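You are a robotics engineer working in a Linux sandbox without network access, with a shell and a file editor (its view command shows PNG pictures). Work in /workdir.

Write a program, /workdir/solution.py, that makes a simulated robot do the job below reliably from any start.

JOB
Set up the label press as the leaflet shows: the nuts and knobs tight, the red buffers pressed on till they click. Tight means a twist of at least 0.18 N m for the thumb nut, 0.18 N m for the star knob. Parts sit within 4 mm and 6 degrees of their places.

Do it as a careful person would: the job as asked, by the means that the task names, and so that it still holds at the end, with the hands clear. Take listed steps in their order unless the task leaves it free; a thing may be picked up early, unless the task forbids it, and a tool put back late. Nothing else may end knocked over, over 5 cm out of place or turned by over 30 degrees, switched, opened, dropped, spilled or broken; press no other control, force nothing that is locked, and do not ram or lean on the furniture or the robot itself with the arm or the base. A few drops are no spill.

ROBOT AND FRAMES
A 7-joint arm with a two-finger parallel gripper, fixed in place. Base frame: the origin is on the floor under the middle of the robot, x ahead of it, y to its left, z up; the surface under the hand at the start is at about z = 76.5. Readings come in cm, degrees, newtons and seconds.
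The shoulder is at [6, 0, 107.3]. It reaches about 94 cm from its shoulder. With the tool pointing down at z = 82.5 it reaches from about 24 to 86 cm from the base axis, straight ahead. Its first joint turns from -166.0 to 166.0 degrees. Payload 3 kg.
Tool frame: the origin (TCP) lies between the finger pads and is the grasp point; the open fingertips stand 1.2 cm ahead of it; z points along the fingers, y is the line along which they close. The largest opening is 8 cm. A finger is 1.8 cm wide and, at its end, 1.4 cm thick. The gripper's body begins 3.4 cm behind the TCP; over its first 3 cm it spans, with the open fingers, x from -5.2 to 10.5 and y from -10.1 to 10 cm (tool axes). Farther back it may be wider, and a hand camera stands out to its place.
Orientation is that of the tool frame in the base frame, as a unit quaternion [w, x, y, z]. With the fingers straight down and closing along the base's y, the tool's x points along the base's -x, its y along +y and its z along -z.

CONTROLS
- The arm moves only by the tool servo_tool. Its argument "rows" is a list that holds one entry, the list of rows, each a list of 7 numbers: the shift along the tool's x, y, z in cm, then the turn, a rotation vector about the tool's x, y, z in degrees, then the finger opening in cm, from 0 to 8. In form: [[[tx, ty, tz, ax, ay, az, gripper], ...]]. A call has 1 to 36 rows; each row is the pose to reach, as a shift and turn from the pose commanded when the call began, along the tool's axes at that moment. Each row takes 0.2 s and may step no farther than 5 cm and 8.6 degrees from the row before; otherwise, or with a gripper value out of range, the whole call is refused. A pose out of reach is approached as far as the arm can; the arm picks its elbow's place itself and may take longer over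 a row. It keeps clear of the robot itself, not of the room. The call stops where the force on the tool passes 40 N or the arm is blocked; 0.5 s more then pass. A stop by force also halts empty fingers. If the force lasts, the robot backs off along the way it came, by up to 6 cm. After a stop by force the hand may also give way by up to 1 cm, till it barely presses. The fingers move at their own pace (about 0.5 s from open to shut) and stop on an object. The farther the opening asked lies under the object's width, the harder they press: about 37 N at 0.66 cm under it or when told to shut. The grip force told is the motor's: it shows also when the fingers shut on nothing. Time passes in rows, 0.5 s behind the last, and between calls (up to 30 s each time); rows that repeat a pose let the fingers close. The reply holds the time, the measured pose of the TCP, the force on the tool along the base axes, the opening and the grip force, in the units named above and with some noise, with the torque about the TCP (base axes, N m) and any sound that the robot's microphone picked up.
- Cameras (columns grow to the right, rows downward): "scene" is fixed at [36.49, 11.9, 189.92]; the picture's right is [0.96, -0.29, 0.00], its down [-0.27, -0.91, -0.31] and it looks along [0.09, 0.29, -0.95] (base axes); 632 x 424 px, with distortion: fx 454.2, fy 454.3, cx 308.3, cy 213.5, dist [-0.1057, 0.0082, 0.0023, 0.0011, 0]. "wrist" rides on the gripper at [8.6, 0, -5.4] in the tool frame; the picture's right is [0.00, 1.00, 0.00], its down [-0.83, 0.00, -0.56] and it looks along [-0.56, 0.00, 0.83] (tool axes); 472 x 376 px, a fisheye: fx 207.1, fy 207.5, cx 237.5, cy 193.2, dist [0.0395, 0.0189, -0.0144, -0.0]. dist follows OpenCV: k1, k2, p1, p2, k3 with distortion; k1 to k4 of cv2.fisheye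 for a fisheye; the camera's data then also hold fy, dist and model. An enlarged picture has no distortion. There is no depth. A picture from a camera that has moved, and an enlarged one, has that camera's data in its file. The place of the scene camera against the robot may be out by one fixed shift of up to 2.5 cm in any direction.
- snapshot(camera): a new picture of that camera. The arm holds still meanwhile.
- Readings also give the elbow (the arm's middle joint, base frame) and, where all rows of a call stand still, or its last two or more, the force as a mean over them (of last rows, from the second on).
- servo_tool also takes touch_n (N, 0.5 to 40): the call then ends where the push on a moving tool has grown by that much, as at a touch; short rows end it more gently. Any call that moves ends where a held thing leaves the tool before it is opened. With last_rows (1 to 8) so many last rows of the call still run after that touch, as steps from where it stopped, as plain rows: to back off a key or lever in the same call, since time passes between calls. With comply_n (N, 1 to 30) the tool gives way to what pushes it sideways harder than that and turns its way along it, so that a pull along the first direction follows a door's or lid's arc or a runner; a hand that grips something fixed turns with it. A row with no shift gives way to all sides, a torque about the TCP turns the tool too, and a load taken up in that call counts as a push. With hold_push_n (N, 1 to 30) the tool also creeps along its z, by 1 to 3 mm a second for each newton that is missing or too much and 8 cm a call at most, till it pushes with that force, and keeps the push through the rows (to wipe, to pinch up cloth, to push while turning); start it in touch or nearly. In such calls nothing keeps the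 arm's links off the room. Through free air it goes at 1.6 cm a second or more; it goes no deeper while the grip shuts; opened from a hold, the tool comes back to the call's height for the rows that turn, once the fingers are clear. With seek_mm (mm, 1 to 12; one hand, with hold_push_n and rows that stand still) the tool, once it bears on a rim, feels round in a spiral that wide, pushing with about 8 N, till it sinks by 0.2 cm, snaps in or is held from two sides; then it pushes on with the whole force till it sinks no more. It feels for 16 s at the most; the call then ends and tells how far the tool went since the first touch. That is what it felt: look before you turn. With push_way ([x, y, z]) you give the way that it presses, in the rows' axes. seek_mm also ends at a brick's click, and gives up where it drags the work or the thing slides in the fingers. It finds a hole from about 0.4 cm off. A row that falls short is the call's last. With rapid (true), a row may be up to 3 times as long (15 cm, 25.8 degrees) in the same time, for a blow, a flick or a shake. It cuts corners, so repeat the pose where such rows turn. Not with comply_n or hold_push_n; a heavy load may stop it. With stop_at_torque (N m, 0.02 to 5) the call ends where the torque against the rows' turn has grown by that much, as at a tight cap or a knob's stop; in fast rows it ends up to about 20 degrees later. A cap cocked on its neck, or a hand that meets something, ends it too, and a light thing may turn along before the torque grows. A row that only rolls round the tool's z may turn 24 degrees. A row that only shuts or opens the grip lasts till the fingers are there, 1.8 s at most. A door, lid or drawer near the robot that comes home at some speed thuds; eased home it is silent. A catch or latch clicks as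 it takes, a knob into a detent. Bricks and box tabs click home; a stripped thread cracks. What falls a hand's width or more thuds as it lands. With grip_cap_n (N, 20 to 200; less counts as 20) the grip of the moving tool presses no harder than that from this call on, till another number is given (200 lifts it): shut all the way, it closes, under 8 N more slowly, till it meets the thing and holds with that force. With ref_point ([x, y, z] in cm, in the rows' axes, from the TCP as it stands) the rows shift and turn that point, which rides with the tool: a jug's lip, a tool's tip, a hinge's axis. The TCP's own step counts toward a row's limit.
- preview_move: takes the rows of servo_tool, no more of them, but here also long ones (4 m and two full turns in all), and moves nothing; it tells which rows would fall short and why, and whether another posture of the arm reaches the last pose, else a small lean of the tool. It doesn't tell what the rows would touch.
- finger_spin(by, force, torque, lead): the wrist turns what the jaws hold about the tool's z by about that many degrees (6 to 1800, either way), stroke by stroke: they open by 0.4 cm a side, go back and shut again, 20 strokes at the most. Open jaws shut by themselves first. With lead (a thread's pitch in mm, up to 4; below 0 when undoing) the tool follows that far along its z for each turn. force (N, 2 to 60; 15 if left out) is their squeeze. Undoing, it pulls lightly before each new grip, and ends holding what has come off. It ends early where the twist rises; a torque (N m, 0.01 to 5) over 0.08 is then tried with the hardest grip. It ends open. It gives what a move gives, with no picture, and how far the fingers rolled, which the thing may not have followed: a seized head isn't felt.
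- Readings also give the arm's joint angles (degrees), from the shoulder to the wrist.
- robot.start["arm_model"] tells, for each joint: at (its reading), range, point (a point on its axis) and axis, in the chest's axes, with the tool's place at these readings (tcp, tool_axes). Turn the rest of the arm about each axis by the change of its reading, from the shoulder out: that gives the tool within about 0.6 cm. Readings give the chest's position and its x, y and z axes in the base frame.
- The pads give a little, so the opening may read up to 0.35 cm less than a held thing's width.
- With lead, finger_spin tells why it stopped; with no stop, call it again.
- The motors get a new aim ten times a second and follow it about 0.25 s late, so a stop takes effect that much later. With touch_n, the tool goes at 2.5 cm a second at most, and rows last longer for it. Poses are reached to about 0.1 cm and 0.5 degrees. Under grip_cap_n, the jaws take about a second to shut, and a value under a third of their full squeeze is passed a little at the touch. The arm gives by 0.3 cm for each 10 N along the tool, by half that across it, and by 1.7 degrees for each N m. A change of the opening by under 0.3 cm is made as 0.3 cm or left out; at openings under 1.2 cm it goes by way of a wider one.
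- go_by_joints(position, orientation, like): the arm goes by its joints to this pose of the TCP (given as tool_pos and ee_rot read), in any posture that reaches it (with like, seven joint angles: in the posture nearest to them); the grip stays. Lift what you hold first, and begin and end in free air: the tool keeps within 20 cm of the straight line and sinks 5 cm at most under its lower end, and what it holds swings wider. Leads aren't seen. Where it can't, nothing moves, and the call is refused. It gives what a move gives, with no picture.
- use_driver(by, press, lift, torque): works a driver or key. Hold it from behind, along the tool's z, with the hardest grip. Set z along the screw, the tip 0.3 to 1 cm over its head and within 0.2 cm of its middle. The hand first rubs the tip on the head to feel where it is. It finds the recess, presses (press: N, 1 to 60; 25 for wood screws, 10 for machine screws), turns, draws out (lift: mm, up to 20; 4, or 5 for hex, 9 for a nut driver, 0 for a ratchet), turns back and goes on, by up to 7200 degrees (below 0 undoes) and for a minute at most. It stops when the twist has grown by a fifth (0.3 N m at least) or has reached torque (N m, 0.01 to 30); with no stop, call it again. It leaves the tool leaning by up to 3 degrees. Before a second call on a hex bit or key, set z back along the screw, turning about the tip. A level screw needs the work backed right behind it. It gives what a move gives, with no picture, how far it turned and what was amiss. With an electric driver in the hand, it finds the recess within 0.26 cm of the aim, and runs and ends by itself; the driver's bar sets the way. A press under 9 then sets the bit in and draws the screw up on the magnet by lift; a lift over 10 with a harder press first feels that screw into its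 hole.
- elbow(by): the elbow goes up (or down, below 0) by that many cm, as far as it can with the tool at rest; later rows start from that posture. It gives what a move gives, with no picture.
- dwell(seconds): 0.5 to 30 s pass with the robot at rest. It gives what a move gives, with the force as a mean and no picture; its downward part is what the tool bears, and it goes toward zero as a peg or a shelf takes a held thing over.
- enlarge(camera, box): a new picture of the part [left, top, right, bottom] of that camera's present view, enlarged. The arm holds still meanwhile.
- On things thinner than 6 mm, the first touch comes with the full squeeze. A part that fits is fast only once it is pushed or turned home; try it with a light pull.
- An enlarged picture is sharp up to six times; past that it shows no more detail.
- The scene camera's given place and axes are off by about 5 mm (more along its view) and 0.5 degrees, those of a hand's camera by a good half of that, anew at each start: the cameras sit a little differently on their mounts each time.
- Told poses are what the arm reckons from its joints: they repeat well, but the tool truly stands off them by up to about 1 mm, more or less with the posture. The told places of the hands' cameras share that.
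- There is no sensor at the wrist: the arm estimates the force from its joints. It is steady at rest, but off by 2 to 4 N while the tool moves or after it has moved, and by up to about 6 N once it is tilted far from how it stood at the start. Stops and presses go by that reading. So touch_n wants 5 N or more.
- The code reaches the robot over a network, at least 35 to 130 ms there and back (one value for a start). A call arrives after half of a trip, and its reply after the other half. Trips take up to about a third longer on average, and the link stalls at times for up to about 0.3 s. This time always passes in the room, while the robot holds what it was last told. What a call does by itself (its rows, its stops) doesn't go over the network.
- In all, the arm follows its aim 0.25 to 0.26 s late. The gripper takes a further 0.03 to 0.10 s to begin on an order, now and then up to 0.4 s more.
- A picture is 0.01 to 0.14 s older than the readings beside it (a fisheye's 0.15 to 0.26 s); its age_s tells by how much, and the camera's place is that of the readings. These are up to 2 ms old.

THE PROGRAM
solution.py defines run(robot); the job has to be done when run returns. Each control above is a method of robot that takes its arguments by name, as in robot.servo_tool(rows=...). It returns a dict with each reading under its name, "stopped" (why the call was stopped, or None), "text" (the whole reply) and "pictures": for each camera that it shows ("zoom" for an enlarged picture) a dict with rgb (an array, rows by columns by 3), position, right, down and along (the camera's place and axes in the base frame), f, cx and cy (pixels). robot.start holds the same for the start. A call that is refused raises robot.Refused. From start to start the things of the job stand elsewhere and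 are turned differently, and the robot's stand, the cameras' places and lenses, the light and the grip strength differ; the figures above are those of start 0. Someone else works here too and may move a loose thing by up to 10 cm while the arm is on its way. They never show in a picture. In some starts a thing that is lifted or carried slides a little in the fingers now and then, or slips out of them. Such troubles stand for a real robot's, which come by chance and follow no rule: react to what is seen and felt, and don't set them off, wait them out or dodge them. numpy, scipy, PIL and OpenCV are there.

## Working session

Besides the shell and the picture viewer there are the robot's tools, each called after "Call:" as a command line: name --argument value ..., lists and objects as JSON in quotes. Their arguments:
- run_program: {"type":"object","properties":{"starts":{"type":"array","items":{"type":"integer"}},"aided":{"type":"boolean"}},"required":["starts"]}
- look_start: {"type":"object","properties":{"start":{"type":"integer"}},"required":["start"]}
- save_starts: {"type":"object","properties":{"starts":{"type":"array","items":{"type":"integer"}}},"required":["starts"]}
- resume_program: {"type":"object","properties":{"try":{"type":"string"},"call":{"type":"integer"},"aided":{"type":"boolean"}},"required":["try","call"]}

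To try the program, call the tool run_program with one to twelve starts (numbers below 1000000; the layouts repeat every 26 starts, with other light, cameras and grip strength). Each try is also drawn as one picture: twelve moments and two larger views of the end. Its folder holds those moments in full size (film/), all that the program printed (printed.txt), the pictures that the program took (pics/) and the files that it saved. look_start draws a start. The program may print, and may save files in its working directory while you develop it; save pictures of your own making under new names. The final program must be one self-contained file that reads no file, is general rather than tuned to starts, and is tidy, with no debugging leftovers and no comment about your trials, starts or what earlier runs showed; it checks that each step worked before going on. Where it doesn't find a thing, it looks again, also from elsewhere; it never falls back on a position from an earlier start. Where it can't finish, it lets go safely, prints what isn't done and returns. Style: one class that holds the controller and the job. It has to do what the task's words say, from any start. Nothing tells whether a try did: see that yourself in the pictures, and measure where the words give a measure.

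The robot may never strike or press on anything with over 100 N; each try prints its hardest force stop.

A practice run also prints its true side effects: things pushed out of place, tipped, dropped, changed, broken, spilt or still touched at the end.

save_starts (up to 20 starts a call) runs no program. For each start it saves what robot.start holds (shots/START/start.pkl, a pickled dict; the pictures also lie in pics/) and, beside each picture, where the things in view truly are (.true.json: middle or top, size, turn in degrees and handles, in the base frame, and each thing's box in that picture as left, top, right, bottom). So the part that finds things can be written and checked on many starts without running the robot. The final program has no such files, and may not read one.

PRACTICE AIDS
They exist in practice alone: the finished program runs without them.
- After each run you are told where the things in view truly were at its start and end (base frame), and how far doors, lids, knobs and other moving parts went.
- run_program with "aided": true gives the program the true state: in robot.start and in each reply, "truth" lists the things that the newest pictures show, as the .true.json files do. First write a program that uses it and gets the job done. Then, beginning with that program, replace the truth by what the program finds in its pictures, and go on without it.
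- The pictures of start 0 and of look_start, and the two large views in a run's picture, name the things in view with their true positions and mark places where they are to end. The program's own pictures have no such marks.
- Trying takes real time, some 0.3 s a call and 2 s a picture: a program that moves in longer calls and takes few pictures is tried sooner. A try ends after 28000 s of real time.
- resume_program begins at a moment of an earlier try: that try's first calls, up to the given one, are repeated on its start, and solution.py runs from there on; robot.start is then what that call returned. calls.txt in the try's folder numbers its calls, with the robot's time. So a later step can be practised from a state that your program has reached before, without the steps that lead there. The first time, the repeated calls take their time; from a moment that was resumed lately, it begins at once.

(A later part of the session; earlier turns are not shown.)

View /workdir/dev/m1.png

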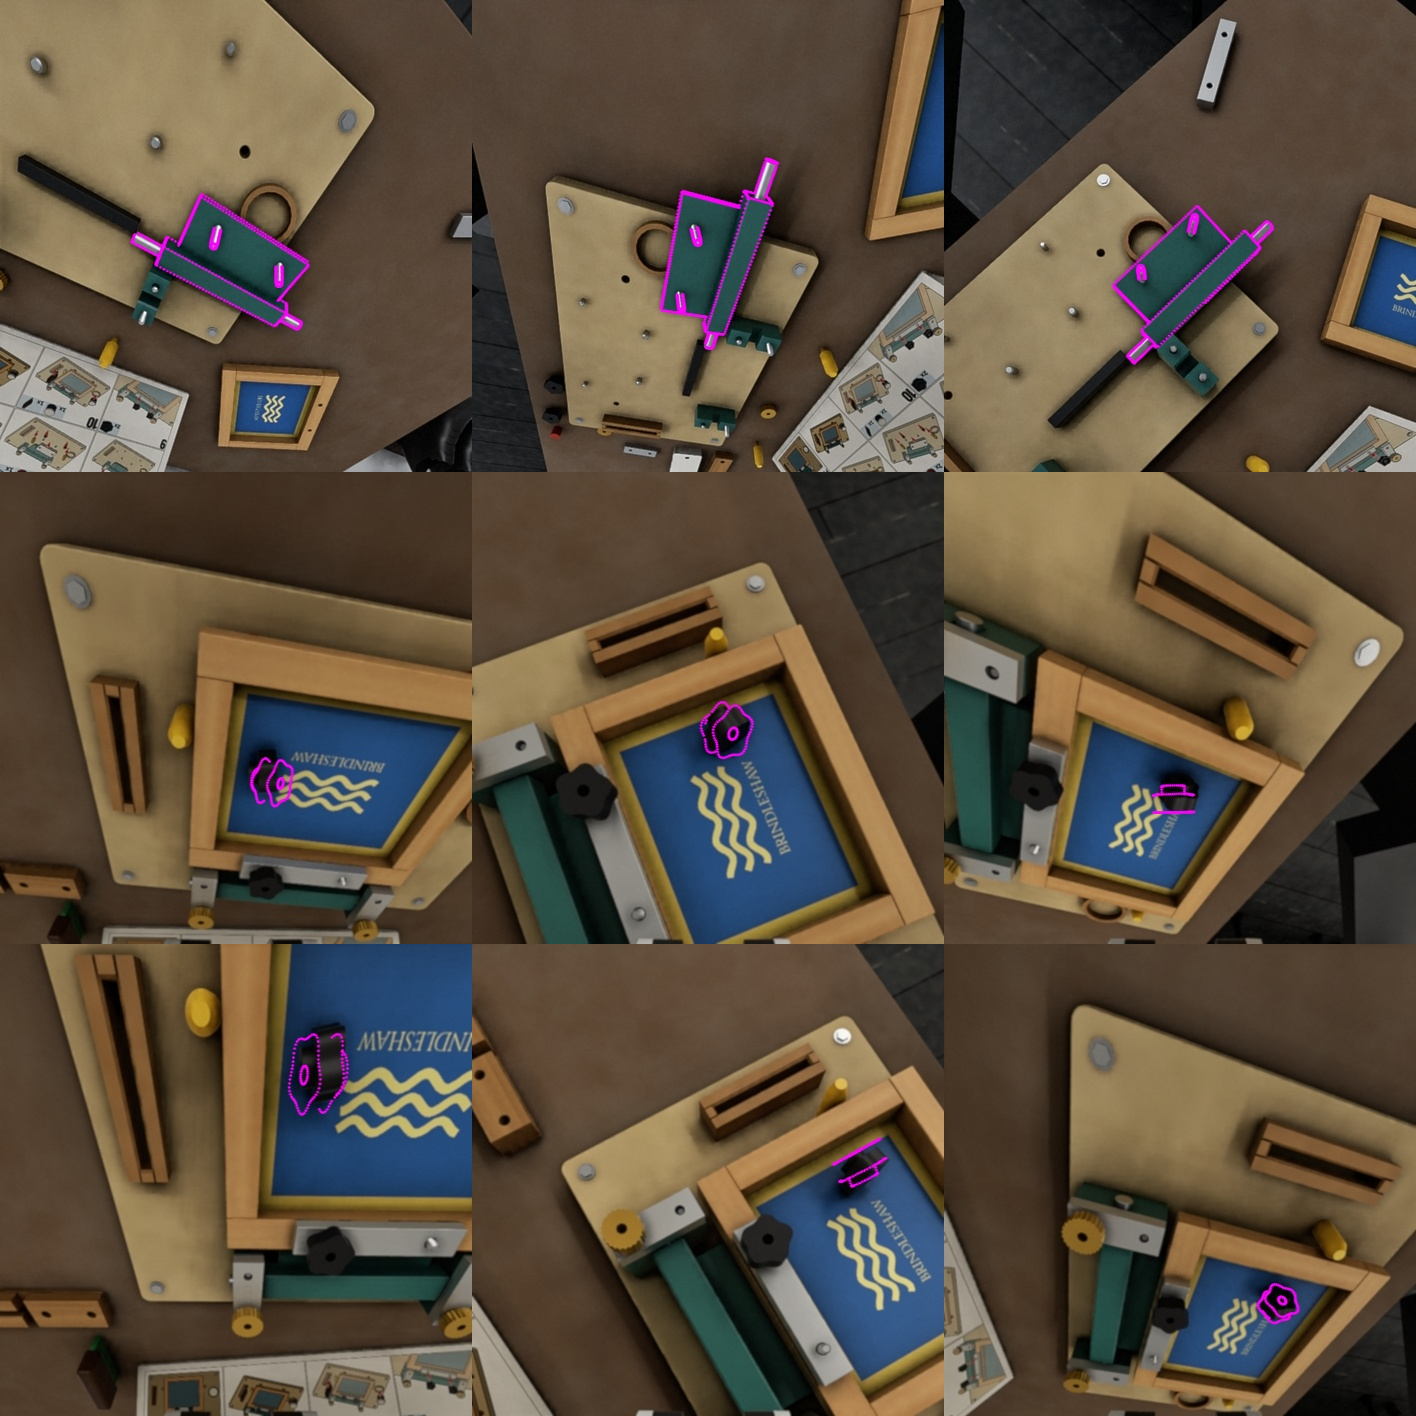

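```bash
cd /workdir; wc -l src/*.py dev/hooks.py; cat src/d_job.py
```

```text
   319 src/a_geo.py
   324 src/b_models.py
   255 src/c_vision.py
  1005 src/d_job.py
   126 dev/hooks.py
  2029 total


# ---------------------------------------------------------------- the robot and its job

BOARD_HEIGHT = 76.5
TALLEST_PART = 5.5
# The hand's roll, tilt and distance for the pictures from which the camera's mount is found.
BOARD_VIEWS = ((-90, 0, 27), (0, -10, 22), (0, 25, 30), (90, 25, 22), (180, 28, 28), (180, 0, 20))
TILTS = (0, 10, -10, 20, -20, 25, -25, 30, 35, 40, 45, 50, 55, 60, 70, 80)
# Styles of grasp: how much wider than the thing the fingers open, the hand's skew against it, how far short
# of the grip an outstretched hand stays, and a penalty.
STYLES = [(1.4, (0, 0, 0), 0, 0), (0.7, (0, 0, 0), 0, 4),
          *[(1.6 + skew / 20, (0, 0, skew * s), 0, 8 + skew / 5) for skew in (15, 30) for s in SIDES],
          *[(1.4 + skew / 12, (skew * s, 0, 0), 0, 8 + skew / 4) for skew in (12, 20, 33) for s in SIDES],
          *[(1.4, (0, 0, 0), short, 12 + 6 * short) for short in (0.5, 0.9)]]
SCREWED = ("nut", "knob")
PRESSED = ("buffer",)
TIPPY = ("peg", "squeegee")
TWIST = 0.3
PITCH_MM = 1.0
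SPIN = 880
SPIN_HEIGHT = 1.6
WANDERED_ELBOW = 50
ATTEMPTS = 25
PATIENCE = 6
# The quality of a thing whose pose is known better than a look from above could tell.
SURE = 2.0


def closings(thing, hold):
    """The headings and slopes of the hand with which the fingers close squarely on a grip."""
    if hold.across is not None:
        ways = [thing.T[:3, :3] @ hold.across]
    elif abs(thing.T[2, 2]) > 0.9:
        ways = [(thing.T @ upright(0, 0, 0, yaw))[:3, 0] for yaw in range(0, 180, 15)]
    else:
        ways = [unit(np.cross(thing.T[:3, 2], Z))]
    return [(heading(s * way) - 90, np.degrees(np.arcsin(s * way[2])))
            for way in ways for s in SIDES if abs(way[2]) < 0.65]


def like_poses(part, T):
    """The poses in which a part serves as well as in T."""
    return [T @ upright(0, 0, 0, yaw) for yaw in range(0, 360, part.period if part.period > 90 else 15)]


def settled(part, T, levels):
    """The pose made level, if the part lies nearly level at about one of these heights."""
    up = np.sign(T[2, 2]) * T[:3, 2]
    flat = about(apply(T, part.middle), turn_between(up, Z)) @ T
    gap = min((level - apply(flat, part.corners)[:, 2].min() for level in levels), key=abs)
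    return raised(flat, gap) if np.hypot(*up[:2]) < max(0.1, 0.5 / part.size.max()) and abs(gap) < 0.25 else T


def strain(T):
    """How awkward a pose is for the arm."""
    wrist, roll = wrist_of(T)
    return (max(0, np.linalg.norm(wrist - SHOULDER) - 70) * 0.6 + max(0, abs(roll - 45) - 140) / 15
            + max(0, overbend(T, wrist) - 5) / 8 + hand_lean(T) / 10)


def release_room(relief, T, width):
    """The hand's headroom in a pose when it lets go of something that wide."""
    return headroom(relief, hand_points(T, min(8.0, width + 1.0)))


def suits(part, T, width, relief):
    """Whether the hand can put a part home in this pose."""
    lean = 2.5 if part.name in SCREWED else 12 if part.name in PRESSED else 26
    return hand_lean(T) < lean and abs(T[2, 1]) < 0.15 and in_reach(T) and release_room(relief, T, width) > 0.03


def middle_of(thing):
    return apply(thing.T, thing.part.middle)


def corners_of(thing):
    return apply(thing.T, thing.part.corners)


class LabelPress:
    """Finds the parts of the label press and puts them together as the leaflet shows."""

    def __init__(self, robot):
        self.robot = robot
        self.troubles = (RuntimeError, ValueError, cv2.error, robot.Refused)
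        self.offset = np.zeros(3)
        self.read(robot.start)
        self.home = dict(position=list(self.reply["tool_pos"]), orientation=list(self.reply["ee_rot"]),
                         like=list(self.reply["joint angles"]))
        self.opening = 8.0
        self.mount = np.eye(4)
        self.table = BOARD_HEIGHT - BOARD_THICKNESS
        self.table_colour = None
        self.board = None
        self.things = []
        self.ground = None
        self.held = None
        self.shunned = []
        self.puzzles = []
        self.random = np.random.default_rng(0)
        self.done = 0

    # ------------------------------------------------------------ moving

    def read(self, reply):
        """Takes in a reply. The offset brings told tool poses into the frame of the camera's told places."""
        self.reply = reply
        self.tool = np.eye(4)
        self.tool[:3, :3] = Rotation.from_quat(np.roll(reply["ee_rot"], -1)).as_matrix()
        self.tool[:3, 3] = reply["tool_pos"] + self.offset
        return reply

    def rows(self, poses):
        steps = [inverse(self.tool) @ T for T in poses]
        return [[[*map(float, step[:3, 3]), *map(float, turn_of(step)), float(self.opening)] for step in steps]]

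    def follow(self, poses, **options):
        """Goes through the poses; False if something stopped it."""
        for first in range(0, len(poses), 35):
            if self.read(self.robot.servo_tool(rows=self.rows(poses[first:first + 35]), **options))["stopped"]:
                if "as was asked" not in self.reply["stopped"]: print("   stopped:", self.reply["stopped"][:150], self.reply["time"])  # dev
                return False
            if "out of reach" in self.reply["text"]:
                print("   short:", self.reply["text"].split("out of reach")[1][:170], self.reply["joint angles"])  # dev
                break
        return True

    def passable(self, poses):
        """Whether the arm can go through the poses from its present posture."""
        rows = np.array(self.rows(poses[::-(1 + len(poses) // 36)][::-1]))
        turns = rows[0, :, 3:6]
        for before, turn in zip(turns, turns[1:]):
            if np.linalg.norm(turn - before) > 180:
                turn -= 360 * unit(turn)
        text = self.robot.preview_move(rows=rows.tolist())["text"]
        if "fall short" in text: print("   preview", len(turns), text[17:230], self.reply["joint angles"])  # dev
        return "fall short" not in text

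    def go(self, poses):
        """Goes through the poses in free air, and checks that the hand got there with all that it held."""
        arrived = self.follow(poses + poses[-1:])
        if self.held and not self.holding():
            raise RuntimeError(f"the {self.held.part.name} slipped out of the fingers")
        miss = inverse(poses[-1]) @ self.tool
        if not arrived or np.linalg.norm(miss[:3, 3]) > 0.8 or np.linalg.norm(turn_of(miss)) > 4:
            print("   miss", miss[:3, 3].round(1), turn_of(miss).round(0), self.reply["joint angles"], self.reply["stopped"])  # dev
            self.shunned.append(poses[-1])
            raise RuntimeError("the arm did not get where it was sent")

    def move(self, goal, pace=4.3):
        self.go(between(self.tool, goal, pace))

    def set_fingers(self, opening):
        self.opening = opening
        self.follow([self.tool] * 3)

    def relief(self, margin=0.0, without=(), extra=()):
        relief = relief_of([t for t in self.things if not any(t is w for w in without)] + list(extra), self.table)
        return cv2.dilate(relief, disk(margin / CELL)) if margin else relief

    def moving_points(self, T):
        points = [hand_points(T, self.held.hold.width if self.held else self.opening)]
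        if self.held:
            points.append(apply(T @ self.held.inside, self.held.part.points))
        return np.vstack(points)

    def routes(self, goal, relief):
        """Ways that lead straight up, across above everything, and straight down to the goal; the best first."""
        def drawn_in(T):
            outward = (T[:3, 3] - SHOULDER) * (1, 1, 0)
            return pose(-unit(outward) * np.clip(np.linalg.norm(outward) - 58, 0, 20)) @ T

        def levelled(T):
            return hand_pose(drawn_in(T)[:3, 3], hand_yaw(T))

        def legs(stops):
            return [T for a, b in zip(stops, stops[1:]) for T in between(a, b)]

        def at_least(T, z):
            return raised(T, max(0, z - T[2, 3]))

        options = []
        for detour in ([], [drawn_in(self.tool)], [drawn_in(goal)], [drawn_in(self.tool), drawn_in(goal)],
                       [levelled(self.tool), levelled(goal)]):
            stops = [self.tool, *detour, goal]
            z = max(T[2, 3] - headroom(relief, self.moving_points(T)) for T in [self.tool] + legs(stops)) + 1.5
            stops = [at_least(T, z) for T in stops]
            poses = legs([self.tool, stops[0]]) + stops[:1] + legs(stops) + stops[-1:] + legs([stops[-1], goal])
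            options.append((10 * sum(not in_reach(T, 0.3) for T in poses) + z + 0.3 * len(poses), poses))
        return [poses for _, poses in sorted(options, key=lambda option: option[0])]

    def straighten(self):
        """Takes the arm back to its first posture."""
        height = self.home["position"][2]
        self.follow(between(self.tool, raised(self.tool, height - self.tool[2, 3])))
        if self.tool[2, 3] > height - 4:
            with contextlib.suppress(self.robot.Refused):
                self.read(self.robot.go_by_joints(**self.home))
                print("   straightened", self.reply["joint angles"], self.reply["stopped"])  # dev

    def travel(self, goal):
        """Goes to a pose, high enough on the way to clear any loose part, as one may have been moved."""
        relief = np.maximum(self.relief(1.0), self.table + TALLEST_PART - 0.5)
        for again in (False, True):
            if again:
                self.straighten()
            for poses in self.routes(goal, relief):
                if self.passable(poses):
                    self.go(poses)
                    return
        self.shunned.append(goal)
        raise RuntimeError("the arm finds no way to where it has to go")

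    def dislike(self, T):
        """How awkward a pose is, the more so where the hand has failed before."""
        return strain(T) + sum(3.0 for bad in self.shunned if np.linalg.norm((bad - T)[:2, 3]) < 1.5
                               and np.linalg.norm(turn_of(inverse(bad) @ T)) < 20)

    # ------------------------------------------------------------ looking

    def view_of(self, picture):
        view = make_view(picture)
        tool = view.T @ inverse(LENS)
        self.tool, self.offset = tool, self.offset + tool[:3, 3] - self.tool[:3, 3]
        view.T = view.T @ self.mount
        boxes = finger_boxes(self.reply["width"]) + BODY_BOXES[:2]
        view.hand = moved(self.tool, shape(*[brick(*spans) for spans in boxes])).solids
        return view

    def snapshot(self):
        return self.view_of(self.robot.snapshot(camera="wrist")["pictures"]["wrist"])

    def enlarge(self, middle, half):
        middle = np.clip(middle, half, PICTURE_SIZE - half)
        frame_box = [int(v) for v in (*(middle - half), *(middle + half))]
        return self.view_of(self.robot.enlarge(camera="wrist", box=frame_box)["pictures"]["zoom"])

    def close_up(self, points):
        """A picture that holds these points."""
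        wide = make_view(self.robot.start["pictures"]["wrist"])
        wide.T = self.tool @ LENS @ self.mount
        pixels = project(wide, points).clip(0, PICTURE_SIZE)
        half = max(np.ptp(pixels, axis=0).max() / 2 + 12, 40)
        return self.snapshot() if half > 140 else self.enlarge((pixels.min(0) + pixels.max(0)) / 2, half)

    def look_at(self, point, distance, turn=0.0, side=Z):
        """Brings the camera to that side of a point, turned by about that much from how it stands."""
        if abs(self.reply["joint angles"][2]) > WANDERED_ELBOW and not self.held:
            self.straighten()
        relief, options = self.relief(2.0), []
        for change, tilt, extra in itertools.product(range(-180, 180, 15), (-12, 0, 14, 28, 40), (0, 6, 12)):
            T = eye_pose(point, distance + extra, hand_yaw(self.tool) + turn + change, tilt)
            aside = np.linalg.norm(unit((T @ LENS)[:3, 3] - point) - unit(side))
            options.append((abs(change) / 90 + 4.8 * aside + extra / 3, T))
        for _, T in sorted(options, key=lambda option: option[0]):
            if in_reach(T) and self.dislike(T) < strain(T) + 1 and headroom(relief, self.moving_points(T)) > 2.5:
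                self.travel(T)
                return True
        return False

    def calibrate(self):
        """Finds the board, and with it how the camera sits on the hand."""
        view = self.snapshot()
        places = [(x, y, BOARD_HEIGHT) for x, y in ((45, 35), (55, 0), (10, 55), (45, -35))]
        while True:
            self.table_colour = np.median(log_colours(view.rgb[PALM].reshape(-1, 3)), 0) + TABLE_ON_WHITE
            merit, T = find_board(top_view(view, (*self.tool[:2, 3], BOARD_HEIGHT), 70, 0.5, self.table_colour))
            if merit > 0.5 and self.study_board(T):
                return
            if not places:
                raise RuntimeError("the board was not found")
            self.look_at(T[:3, 3] if merit > 0.2 and len(places) == 4 else np.array(places[-1]), 40)
            places.pop()
            view = self.snapshot()

    def study_board(self, T):
        """Looks at the board from all sides and fits its pose together with the camera's mount."""
        loose = (1, 1, 1, 0, 0, 3)
        self.mount = np.eye(4)
        self.look_at(T[:3, 3], 38)
        wide, close = [self.snapshot()], []
        _, T = find_board(top_view(wide[0], T[:3, 3], 40, 0.5, self.table_colour))
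        T = fit(wide, BOARD_RIM, T, loose, (1.5, 1.0, 0.6, 0.3)).T
        self.things = [Record(part=BOARD, T=T, fixed=True)]
        facing = heading(T[:3, 3] - SHOULDER) + 180
        for roll, tilt, distance in BOARD_VIEWS:
            eye = eye_pose(T[:3, 3], distance, facing + roll, tilt, 20)
            if in_reach(eye) and self.follow(between(self.tool, eye) + [eye]):
                wide.append(self.snapshot())
                close.append(self.enlarge(PICTURE_SIZE / 2 - (0, 70), 110))
        rough = fit(wide, BOARD_RIM, T, loose, (1.8, 1.4, 1.0, 0.7, 0.5, 0.3), mount_spread=(0.5,) * 6)
        for view in close:
            view.T = view.T @ rough.mount
        T = max((fit(wide, BOARD.shape, rough.T @ upright(0, 0, 0, yaw), loose, (0.2,)) for yaw in (0, 180)),
                key=lambda fitted: fitted.support).T
        fine = fit(wide + close, BOARD.shape, T, loose, (0.3, 0.2, 0.15, 0.1, 0.06), mount_spread=(0.5,) * 6)
        print("board", fine.T[:3, 3].round(2), "support %.2f" % fine.support)  # dev
        if fine.support < 0.6 or len(close) < 4:
            return False
        self.mount, self.table = rough.mount @ fine.mount, fine.T[2, 3] - BOARD_THICKNESS
        self.board = Record(part=BOARD, T=fine.T, fixed=True)
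        self.things = [self.board]
        beside = np.array([self.on_table(x * s, y) for s in SIDES for x in range(21, 28) for y in range(-15, 16)])
        colours = []
        for view in wide:
            pixels = project(view, beside)
            seen = in_picture(view, pixels) & ~hidden(beside, view.T[:3, 3], view.hand, 0)
< truncated lines 316-729 >
...lls how far above the goal the part then is."""
        self.follow([self.tool] * 3, hold_push_n=force, seek_mm=3, push_way=self.downward())
        print("   seek: gap %.2f" % self.gap_to(goal), "off", (inverse(goal) @ self.held_pose())[:2, 3].round(2), "F", self.reply["force"], [l for l in self.reply["text"].split("\n") if "click" in l or "sound" in l or "heard" in l])  # dev
        return self.gap_to(goal)

    def start_thread(self, goal):
        """Turns the held nut or knob on its stud under a light push; tells whether it then resists a light pull."""
        if self.gap_to(goal) > 0.9:
            return False
        axis, turn = self.held_pose(), min(270, wrist_of(self.tool)[1] + 95)
        self.follow([axis @ upright(0, 0, 0, -angle) @ inverse(self.held.inside) for angle in np.arange(8, turn, 8)],
                    hold_push_n=6)
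        before = self.tool
        print("   rolled: gap %.2f" % self.gap_to(goal), "off", (inverse(goal) @ self.held_pose())[:2, 3].round(2), "F", self.reply["force"])  # dev
        self.follow(between(before, raised(before, 0.45), 0.15))
        rise = self.tool[2, 3] - before[2, 3]
        print("   pulled: rise %.2f" % rise, "F", self.reply["force"])  # dev
        self.follow([raised(self.tool, -0.27)] * 2)
        return rise < 0.27

    def press_home(self, goal):
        """Presses the held buffer on to its pin; tells whether it clicked."""
        for force in (20, 30):
            self.feel_in(goal, force)
            if "snap" in self.reply["text"] or "click" in self.reply["text"]:
                return True
        return self.gap_to(goal) < 0.1

    def seat(self, goal):
        """Brings the held part on to its studs or into its seat."""
        name = self.held.part.name
        for _ in range(3):
            entry = self.hover(goal)
            hand = raised(goal, 0.6 if name in SCREWED else 0.25) @ inverse(self.held.inside)
            if not suits(self.held.part, hand, self.held.hold.width, self.relief()):
                raise RuntimeError(f"the {name} has turned in the fingers")
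            for height in (0.9, 0.65, 0.4):
                self.move(raised(goal, entry + height) @ inverse(self.held.inside), 0.3)
            print("   over: entry %.2f" % entry, "off", (inverse(goal) @ self.held_pose())[:2, 3].round(2))  # dev
            gap = self.lower(goal)
            if name in SCREWED:
                seated = self.start_thread(goal)
            elif name in PRESSED:
                seated = self.press_home(goal)
            else:
                seated = gap < 0.3 or self.push(goal) < 0.3 or self.feel_in(goal) < 0.3 or self.lower(goal, 12) < 0.4
                error = (goal - self.held_pose())[:2, 3]
                if seated and np.linalg.norm(error) > 0.25:
                    self.follow(between(self.tool, pose((*error, 0.05)) @ self.tool, 0.1), touch_n=6)
                    print("   centred", error.round(2), (goal - self.held_pose())[:2, 3].round(2))  # dev
            if seated:
                return
        raise RuntimeError(f"the {name} did not go on")

    def open_fingers(self, least, most):
        """Opens the fingers at least that wide, and wider as far as there is room."""
        def roomy(opening):
            return headroom(relief, finger_points(self.tool, opening)) > -0.1

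        relief = self.relief(0.5)
        self.set_fingers(min(8.0, max([least, *itertools.takewhile(roomy, np.linspace(least, most, 5))])))

    def let_go(self, T):
        """Opens the fingers and lifts them clear of the part, which is taken to be at T."""
        thing = Record(part=self.held.part, T=T, fixed=False, quality=0.6)
        width = max(self.held.hold.width, self.reply["width"])
        self.open_fingers(width + 1.0, width + 2.2)
        self.held = None
        self.things.append(thing)
        clear = raised(self.tool, max(corners_of(thing)[:, 2].max() + 3.5 - self.tool[2, 3], 2))
        self.follow(between(self.tool, clear, 1.0) + [clear])
        self.open_fingers(self.opening, 8.0)
        return thing

    def set_down(self, spots):
        """Sets the held part down on one of the spots."""
        held, goal = self.held, None
        for measured in (False, True):
            spots = spots if goal is None else sorted(spots, key=lambda s: np.linalg.norm(s.point - goal[:3, 3]))[:1]
            landing = self.landing(held.part, held.inside, held.hold.width, spots, self.relief(0.3), held.tilt)
            if landing is None and goal is None:
                raise RuntimeError(f"there is no room for the {held.part.name}")
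            goal = landing.goal if landing else goal
            self.travel(raised(goal, 1.2 if measured else 2.2) @ inverse(held.inside))
            if not measured:
                with contextlib.suppress(RuntimeError):
                    self.check_hold()
        self.lower(goal)
        self.let_go(self.held_pose())

    def drag(self, thing, plan):
        """Slides a thing over the table under the shut fingertips."""
        self.set_fingers(0.0)
        self.travel(raised(plan.T, 1.0))
        self.shunned.append(plan.T)
        if self.follow(between(self.tool, raised(plan.T, -0.8), 0.2), touch_n=6):
            raise RuntimeError(f"the {thing.part.name} is not where it was")
        self.follow(between(self.tool, pose(plan.shift) @ self.tool, 0.4), hold_push_n=7, push_way=self.downward())
        print("   dragged", plan.shift.round(1), self.reply["force"])  # dev
        thing.T, thing.quality = pose(plan.shift) @ thing.T, 0.6
        self.move(raised(self.tool, 4), 1.0)
        self.set_fingers(8.0)

    def sits_at(self, thing, goal, height):
        """Whether a thing is seen to sit level at its goal, or no more than that height over it."""
        part, screens = thing.part, self.screens(goal[:3, 3], 12, thing)
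        yaws = range(0, 72, 12) if part.name == "knob" else [0]
        starts = [thing.T @ upright(0, 0, z, yaw) for z in np.arange(0, height, 0.45) for yaw in yaws]
        self.set_fingers(8.0)
        for again in (False, True, True):
            if again:
                self.look_at(middle_of(thing), 18, 90)
            view = self.close_up(np.vstack([apply(raised(goal, z), part.corners) for z in (0, height)]))
            seen = max((fit([view], part.shape, T, (0.15, 0.15, 0.1, 1, 1, 3), (0.3, 0.2, 0.1, 0.06), screens=screens)
                        for T in starts), key=lambda fitted: fitted.support)
            error = inverse(goal) @ seen.T
            print("   placed support %.2f" % seen.support, error[:3, 3].round(2), turn_of(error).round(1))  # dev
            if seen.support > 0.55 and np.hypot(*error[:2, 3]) < 0.38 and error[2, 3] < height and error[2, 2] > 0.997:
                thing.T = upright(*seen.T[:2, 3], goal[2, 3], heading(seen.T[:3, 0]))
                return True
        thing.T, thing.quality = (seen.T, SURE) if seen.support > 0.8 and not thing.fixed else (thing.T, 0.6)
        return False

    def recover(self):
        """Gets the hand free after a setback: a part that is still held is set down, a lost one is looked for."""
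        if self.holding():
            try:
                self.set_down(self.free_spots(self.held.part, self.tool[:3, 3]))
            except RuntimeError:
                stuck = self.holding() and self.reply["stopped"]
                if not stuck:
                    raise
                self.let_go(self.held_pose())
            return
        below = np.array([*self.tool[:2, 3], self.table])
        if self.opening < 0.1:
            self.set_fingers(min(8.0, self.reply["width"] + 2.0))
        lost, self.held = self.held, None
        self.move(raised(self.tool, max(self.table + 12 - self.tool[2, 3], 1)), 1.5)
        if self.ground is not None:
            self.scan(below, 32)
            self.search(lost.part if lost else PARTS[STEPS[self.done][0]], below + Z)

    # ------------------------------------------------------------ tightening

    def reach_round(self, thing, height):
        """Brings the open fingers round a nut or knob on its stud, with the wrist wound back."""
        T = hand_pose(thing.T[:3, 3] + height * Z, 0)
        T = about(T[:3, 3], (150 - wrist_of(T)[1]) * Z) @ T
        self.set_fingers(thing.part.size[0] + 1.6)
        if np.linalg.norm((self.tool - T)[:3, 3]) > 1:
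            self.travel(raised(T, 3))
            self.move(raised(T, 1.5), 0.5)
        self.move(T, 0.5)

    def spin(self, thing):
        """Spins a nut or knob some way down its stud, and rolls the hand back from the end of its last joint."""
        self.reach_round(thing, SPIN_HEIGHT + SPIN / 3600 * PITCH_MM)
        self.read(self.robot.finger_spin(by=SPIN, torque=TWIST, lead=PITCH_MM))
        print("   spin: at", (self.tool - thing.T)[:3, 3].round(2), self.reply["joint angles"], self.reply["text"].split("chest axes")[1].split("\n")[1:], self.reply["time"])  # dev
        self.set_fingers(self.opening)
        self.follow([self.tool @ upright(0, 0, 0, -turn) for turn in np.arange(0, self.reply["joint angles"][6], 8)])

    def stands_firm(self, thing):
        """Turns a nut or knob on with the hardest grip; True once it stays and forces the fingers over a corner.

        That takes a twist of the squeeze times the length of a flat, which is more than the job asks for.
        """
        self.reach_round(thing, SPIN_HEIGHT)
        self.set_fingers(0.0)
        step = inverse(self.tool) @ about(thing.T[:3, 3], -7 * Z) @ self.tool
        widths, twists = [], []
        while len(widths) < 32 and self.follow([self.tool @ step] * 2):
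            widths.append(self.reply["width"])
            twists.append(self.reply["torque"][2])
            if widths[-1] > min(widths) + 0.09 or min(twists[-2:]) > max(twists[0], 0) + 0.5:
                print("   firm", widths, twists, self.reply["force"], self.reply["grip_force"])  # dev
                return True
        print("   not firm", widths, twists, self.reply["force"])  # dev
        return False

    def tighten(self, thing):
        """Runs a started nut or knob down till it is tight, and looks whether it sits on its seat."""
        self.spin(thing)
        for _ in range(3):
            self.spin(thing)
            if self.stands_firm(thing):
                self.set_fingers(thing.part.size[0] + 1.6)
                self.move(raised(self.tool, 3.5), 1.0)
                if self.sits_at(thing, thing.T, 0.25):
                    return thing
        raise RuntimeError(f"the {thing.part.name} did not come tight")

    # ------------------------------------------------------------ the job

    def make_way(self, thing):
        """Moves a part that can't be fitted from where it lies, or else one that is in its way."""
        name, middle = thing.part.name, middle_of(thing)
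        plan = self.plan_shift(thing)
        if plan is None:
            others = sorted((t for t in self.things if t is not thing and not t.fixed and t.part.grips),
                            key=lambda t: np.linalg.norm(corners_of(t) - middle, axis=1).min())
            blocking = next((others[:n] for n in range(1, 5) if self.ease(thing, others[:n]) < 15), [])
            thing, plan = next(((t, p) for t in blocking[::-1] if (p := self.plan_shift(t, middle))), (thing, None))
        if plan:
            print("  shifting", thing.part.name)  # dev
            self.pick(thing, plan.grasp)
            self.set_down(plan.spots)
        elif name not in TIPPY and (plan := self.plan_drag(thing)):
            self.drag(thing, plan)
        else:
            thing.quality = 0.6
            raise RuntimeError(f"the {name} can't be taken where it lies")

    def install(self, name, host, place):
        """One attempt at a step of the leaflet; gives the part in its place, or None if it only prepared the way."""
        if host != "board":
            self.remeasure(self.placed(host))
        goals = like_poses(PARTS[name], self.placed(host).T @ upright(*place))
        leeway = 0.85 if name in SCREWED else 0.3
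        for stray in [t for t in self.things if not t.fixed and t.part.grips and self.on_board(t)]:
            thing = self.verified(stray)
            if thing is not stray:
                self.forget(stray)
            if thing is None:
                continue
            goal = min(goals, key=lambda T: np.linalg.norm(T - thing.T))
            if thing.part.name == name and np.linalg.norm(goal - thing.T) < 1 and self.sits_at(thing, goal, leeway):
                thing.fixed = True
                return thing
            return self.make_way(thing)
        for other in self.boxed_in(PARTS[name], goals[0]):
            if other.part.name != name or len(self.loose(name)) > 1:
                other.quality = 0.7
                return self.make_way(other)
        thing = self.locate(name, goals)
        plan = self.plan(thing, goals)
        if plan is None:
            return self.make_way(thing)
        self.pick(thing, plan.grasp)
        self.seat(plan.goal)
        thing = self.let_go(upright(*self.held_pose()[:2, 3], plan.goal[2, 3], heading(self.held_pose()[:3, 0])))
        thing.fixed = self.sits_at(thing, plan.goal, leeway)
        if not thing.fixed:
            raise RuntimeError(f"the {name} does not sit in its place")
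        return thing

    def persist(self, action, *arguments):
        """Tries an action till it gives a result, freeing the hand after each setback; None if it never does."""
        setbacks, upset = [], False
        for _ in range(ATTEMPTS):
            try:
                if upset:
                    self.recover()
                upset = False
                if result := action(*arguments):
                    return result
            except self.troubles as trouble:
                print("Setback:", trouble)
                setbacks, upset = setbacks + [str(trouble)], True
                if setbacks.count(str(trouble)) >= PATIENCE:
                    break
        return None

    def work(self):
        if self.persist(self.get_bearings):
            while self.done < len(STEPS) and (thing := self.persist(self.install, *STEPS[self.done])):
                if thing.part.name in SCREWED and not self.persist(self.tighten, thing):
                    break
                self.done += 1
        with contextlib.suppress(*self.troubles):
            if self.held:
                self.recover()
        with contextlib.suppress(*self.troubles):
            if self.holding():
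                self.follow(between(self.tool, raised(self.tool, self.table - self.tool[2, 3]), 0.5), touch_n=7)
                self.let_go(self.held_pose())
            self.move(raised(self.tool, max(self.table + 25 - self.tool[2, 3], 1)))
        left = [name for name, _, _ in STEPS[self.done:]]
        print("Not done: " + ", ".join(left) if left else "The label press is set up.")


def run(robot):
    LabelPress(robot).work()
```

```bash
cd /workdir; sed -n 314,530p src/d_job.py
```

```text
        return apply(self.board.T, (x, y, -BOARD_THICKNESS))

    def levels_at(self, place, margin):
        """The heights at which a thing may lie at a place."""
        beyond = (np.abs(apply(inverse(self.board.T), (*place, 0))[:2]) - BOARD.size[:2] / 2).max()
        return [self.table] * int(beyond > -margin) + [self.table + BOARD_THICKNESS] * int(beyond <= margin)

    def screens(self, point, radius, without=None):
        """The solids near a point that may hide something."""
        return [s for t in self.things if t is not without for s in solids_of(t)
                if np.linalg.norm(np.clip(point, s.corners.min(0), s.corners.max(0)) - point) < radius]

    def scan(self, point, distance, turn=0.0, afresh=None):
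        """Looks at the table round a point and brings the list of things up to date; one kind is sought afresh."""
        if not self.look_at(point, distance, turn):
            return
        view = self.enlarge(PICTURE_SIZE / 2 - (0, 70), 125)
        height = view.T[2, 3] - self.table
        top = top_view(view, (*point[:2], self.table), 0.85 * height, 0.05 + 0.002 * height, self.table_colour)
        taken = off_table(top)
        for thing in self.things:
            if thing.fixed:
                taken |= grown(top, shadow(top, thing.part.solids[thing is self.board:], thing.T), 0.2)
        screens = moved(self.board.T, shape(solids=BOARD.solids[:1])).solids
        kept, rivals, doubtful = [], [], []
        for thing in self.things:
            if thing.fixed or thing.quality == SURE or not in_view(top, thing):
                kept.append(thing)
            elif (checked := judge(top, thing, taken, screens, (0.2, 0.2, 0, 0, 0, 3))).quality > 0.72:
                (rivals if thing.part is afresh else kept).append(checked)
            else:
                doubtful.append(thing)
        for thing in kept:
            if not thing.fixed:
                taken |= grown(top, shadow(top, thing.part.solids, thing.T), 0.25)
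        self.things = kept + recognise(top, [STAND, *PARTS.values()], taken, self.levels_at, screens, rivals)
        for thing in self.things[len(kept):]:
            taken |= thing.cover
        for thing in doubtful:
            if (coloured(top, thing.part.colours) & ~taken)[shadow(top, thing.part.solids, thing.T)].mean() > 0.4:
                thing.quality = min(thing.quality, 0.5)
                self.things.append(thing)

    def survey(self, turn=0.0):
        """Looks over the whole table."""
        for x, y, distance in ((-36, 6, 40), (0, -4, 36), (30, -6, 32), (46, 4, 32), (34, 20, 34), (0, 16, 36)):
            self.scan(self.on_table(x, y), distance, turn)
            turn = 0.0

    def examine(self, part, point, hints=()):
        """Looks for a part round a point from three sides, as it may be propped on something; None if it isn't seen."""
        tops, facing = [], heading(point - SHOULDER)
        for side in (180, 70, -70):
            if self.look_at(point, 24 + part.size.max() / 2, side=apply(upright(0, 0, 0, facing + side), (0.45, 0, 1))):
                view = self.enlarge(PICTURE_SIZE / 2 - (0, 60), 110)
                tops.append(top_view(view, point, 13 + part.size.max() / 2, 0.1, self.table_colour))
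        known = [t for t in self.things if t.fixed or t.quality > 0.8]
        if len(tops) < 2:
            return None
        screens = [s for t in known if np.linalg.norm(middle_of(t) - point) < 25
                   for s in moved(t.T, t.part.shape).solids]
        seen = find_propped(part, tops, known, self.table, screens, hints, self.random)
        if 0.35 < seen.merit < 0.65:
            seen = find_propped(part, tops, known, self.table, screens, [seen.T], self.random)
        print("  examined", part.name, "support %.2f merit %.2f" % (seen.support, seen.merit), apply(seen.T, part.middle).round(1), "tilt %.0f" % np.degrees(np.arccos(np.clip(seen.T[2, 2], -1, 1))))  # dev
        if seen.merit < 0.5:
            return None
        thing = Record(part=part, T=settled(part, seen.T, self.levels_at(seen.T[:2, 3], 3.0)), fixed=False,
                       quality=SURE if seen.merit > 0.65 else 0.85)
        self.things = [t for t in self.things if t.fixed or t.quality > 0.8
                       or np.linalg.norm(middle_of(t) - middle_of(thing)) > part.size.max() / 2] + [thing]
        return thing

    def missing(self, part):
        """Whether fewer parts of a kind are known than the press needs."""
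        known = sum(t.part is part and (t.fixed or t.quality > 0.55) for t in self.things)
        return known < sum(name == part.name for name, _, _ in STEPS)

    def search(self, part, near=None):
        """Looks for a missing part: round where it went missing, all over the table, and on the press."""
        if near is not None and self.missing(part):
            self.examine(part, near)
        if self.missing(part):
            self.survey(90)
        for place in ((-9, 5, 0), (9, 5, 0), (0, -7, 0)):
            if self.missing(part):
                self.examine(part, apply(self.board.T, place))

    def find_leaflet(self):
        for turn in (0, 90, 90):
            self.look_at(self.on_table(0, 20), 42, turn)
            top = top_view(self.snapshot(), self.on_table(0, 25), 55, 0.3, self.table_colour)
            found = find_leaflet(top, self.board.T)
            print("leaflet", (inverse(self.board.T) @ found.T)[:2, 3].round(1), "support %.2f" % found.support)  # dev
            if found.support > 0.5:
                self.things.append(Record(part=LEAFLET, T=found.T, fixed=True))
                return
        raise RuntimeError("the leaflet was not found")

    def get_bearings(self):
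        """Finds the board, the leaflet and the loose parts; the table reaches at least as far as they do."""
        self.calibrate()
        self.move(raised(self.tool, 12))
        self.find_leaflet()
        self.survey()
        corners = np.vstack([corners_of(t) for t in self.things if t.fixed or t.quality > 0.7])
        self.ground = paint(MAP_SIZE, [(corners[:, :2] - MAP_CORNER) / CELL]) > 0
        print([(t.part.name, round(t.quality, 2)) for t in self.things if not t.fixed])  # dev
        return True

    def remeasure(self, thing):
        """Measures the pose of a placed part anew, from two sides."""
        views = []
        for turn in (0, 90):
            if self.look_at(middle_of(thing), 20, turn):
                views.append(self.close_up(corners_of(thing)))
        seen = fit(views, thing.part.shape, thing.T, (0.15, 0.15, 0.02, 0.2, 0.05, 1), (0.25, 0.15, 0.1, 0.06),
                   thing.T[:3, :3], self.screens(middle_of(thing), 15, thing))
        print("  remeasured support %.2f" % seen.support, seen.change.round(2))  # dev
        if seen.support > 0.4:
            thing.T = seen.T

    def locate(self, name, goals):
        """The handiest loose part of a kind, freshly seen from near by."""
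        def trouble(thing):
            plan = self.plan(thing, goals)
            return (plan.cost if plan else 20) + 60 * max(0, 0.7 - thing.quality)

        part, middle = PARTS[name], None
        for turn in (0, 90):
            if not self.loose(name):
                self.search(part, middle)
            if self.loose(name):
                middle = middle_of(min(self.loose(name), key=trouble))
                for distance in (18 + part.size.max(), 36):
                    self.scan(middle, distance, turn, part)
                    thing = min((t for t in self.loose(name) if t.quality > 0.55), default=None,
                                key=lambda t: np.linalg.norm(middle_of(t) - middle))
                    if thing and np.linalg.norm(middle_of(thing) - middle) < 12:
                        puzzling = any(np.linalg.norm(middle_of(thing) - place) < 1.5 for place in self.puzzles)
                        return thing if thing.quality > 0.72 and not puzzling else self.verified(thing) or thing
                self.things = [t for t in self.things if t.fixed or t.part is not part or t.quality > 0.55]
        raise RuntimeError(f"no loose {name} was found")

    def verified(self, thing):
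        """A doubtful thing as it is seen from three sides, or None."""
        if thing.quality == SURE:
            return thing
        thing.quality = min(thing.quality, 0.6)
        return self.examine(thing.part, middle_of(thing), [thing.T])

    def on_board(self, thing):
        return (np.abs(apply(inverse(self.board.T), corners_of(thing))[:, :2]) < BOARD.size[:2] / 2 - 0.3).all(1).any()

    def loose(self, name):
        return [t for t in self.things if t.part.name == name and not t.fixed]

    def placed(self, name):
        return next(t for t in self.things if t.part.name == name and t.fixed)

    def forget(self, thing):
        self.things = [t for t in self.things if t is not thing]

    # ------------------------------------------------------------ planning

    def grasps(self, thing, without=(), extra=()):
        """The ways to take a thing, the best first. A skewed grasp turns the thing as the fingers shut."""
        relief, others = self.relief(0, without, extra), self.relief(0, [thing, *without], extra)
        roomy, out = np.maximum(relief, self.relief(0.6, [thing, *without], extra)), []
        sunk = min(0, headroom(others, apply(thing.T, thing.part.points))) - 0.3
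        for (spare, turn, short, penalty), hold in itertools.product(STYLES, thing.part.grips):
            if any(turn) and hold.width > 3 or any(grasp.cost < penalty + hold.cost - 6 for grasp in out):
                continue
            point = apply(thing.T, hold.point)
            rolls = hold.across is None and abs(thing.T[2, 2]) < 0.9
            highest = min(hold.depth - 0.7, -0.35 if rolls else 1.0)
            tilts = [tilt for tilt in TILTS if tilt >= 40 or not short]
            for (yaw, slope), tilt in itertools.product(closings(thing, hold), tilts):
                axes, opening = upright(0, 0, 0, yaw), min(8.0, hold.width + spare + abs(slope) / 12)
                level, skew = hand_pose(point - short * axes[:3, 0], yaw, tilt), apply(axes, turn)
                T, after = about(point, skew) @ about(point, slope * axes[:3, 0]) @ level, about(point, skew) @ thing.T
                jams = any(turn) and headroom(others, apply(after, thing.part.points)) < sunk
                if jams or not in_reach(raised(T, 0.5)):
                    continue
                points, tips = hand_points(T, opening), finger_points(level, opening)[:, 2].min()
                least, most = max(0.0, 0.16 - headroom(relief, points)), point[2] + highest - tips
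                for lift in np.arange(least, min(most, least + 1.0), 0.3):
                    cost = penalty + hold.cost + self.dislike(T) + 0.8 * lift + 1.5 * (headroom(roomy, points) < -lift)
                    out.append(Record(T=raised(T, lift), inside=inverse(raised(T, lift)) @ after, hold=hold,
                                      opening=opening, skew=skew, cost=cost))
        return sorted(out, key=lambda grasp: grasp.cost)

    def ease(self, thing, without=(), extra=()):
        """The cost of the best way to take a thing."""
        return min((grasp.cost for grasp in self.grasps(thing, without, extra)), default=40)

    def plan(self, thing, goals):
        """The best grasp with which a thing can be brought straight to one of the goals, or None."""
        relief, roomy = self.relief(without=[thing]), self.relief(0.5, without=[thing])
        best = None
        for grasp in self.grasps(thing):
            if grasp.cost > (best.cost if best else 9):
                break
            for goal in goals if hand_lean(goals[0] @ inverse(grasp.inside)) < 26 else []:
                T = goal @ inverse(grasp.inside)
                cost = grasp.cost + self.dislike(T) + abs(wrist_of(T)[1] - wrist_of(grasp.T)[1]) / 400
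                if thing.part.name in SCREWED:
                    cost += abs(wrist_of(T)[1] - 170) / 60
                if not (best and cost > best.cost) and suits(thing.part, T, grasp.hold.width, relief):
                    cost += 1.5 * (release_room(roomy, T, grasp.hold.width) < 0)
                    if not (best and cost > best.cost):
                        best = Record(grasp=grasp, goal=goal, cost=cost)
        return best

    def free_spots(self, part, near, without=(), avoid=None):
        """A few places on the table with room for a part and for the hand, the handiest first."""
        def distances(free):
```

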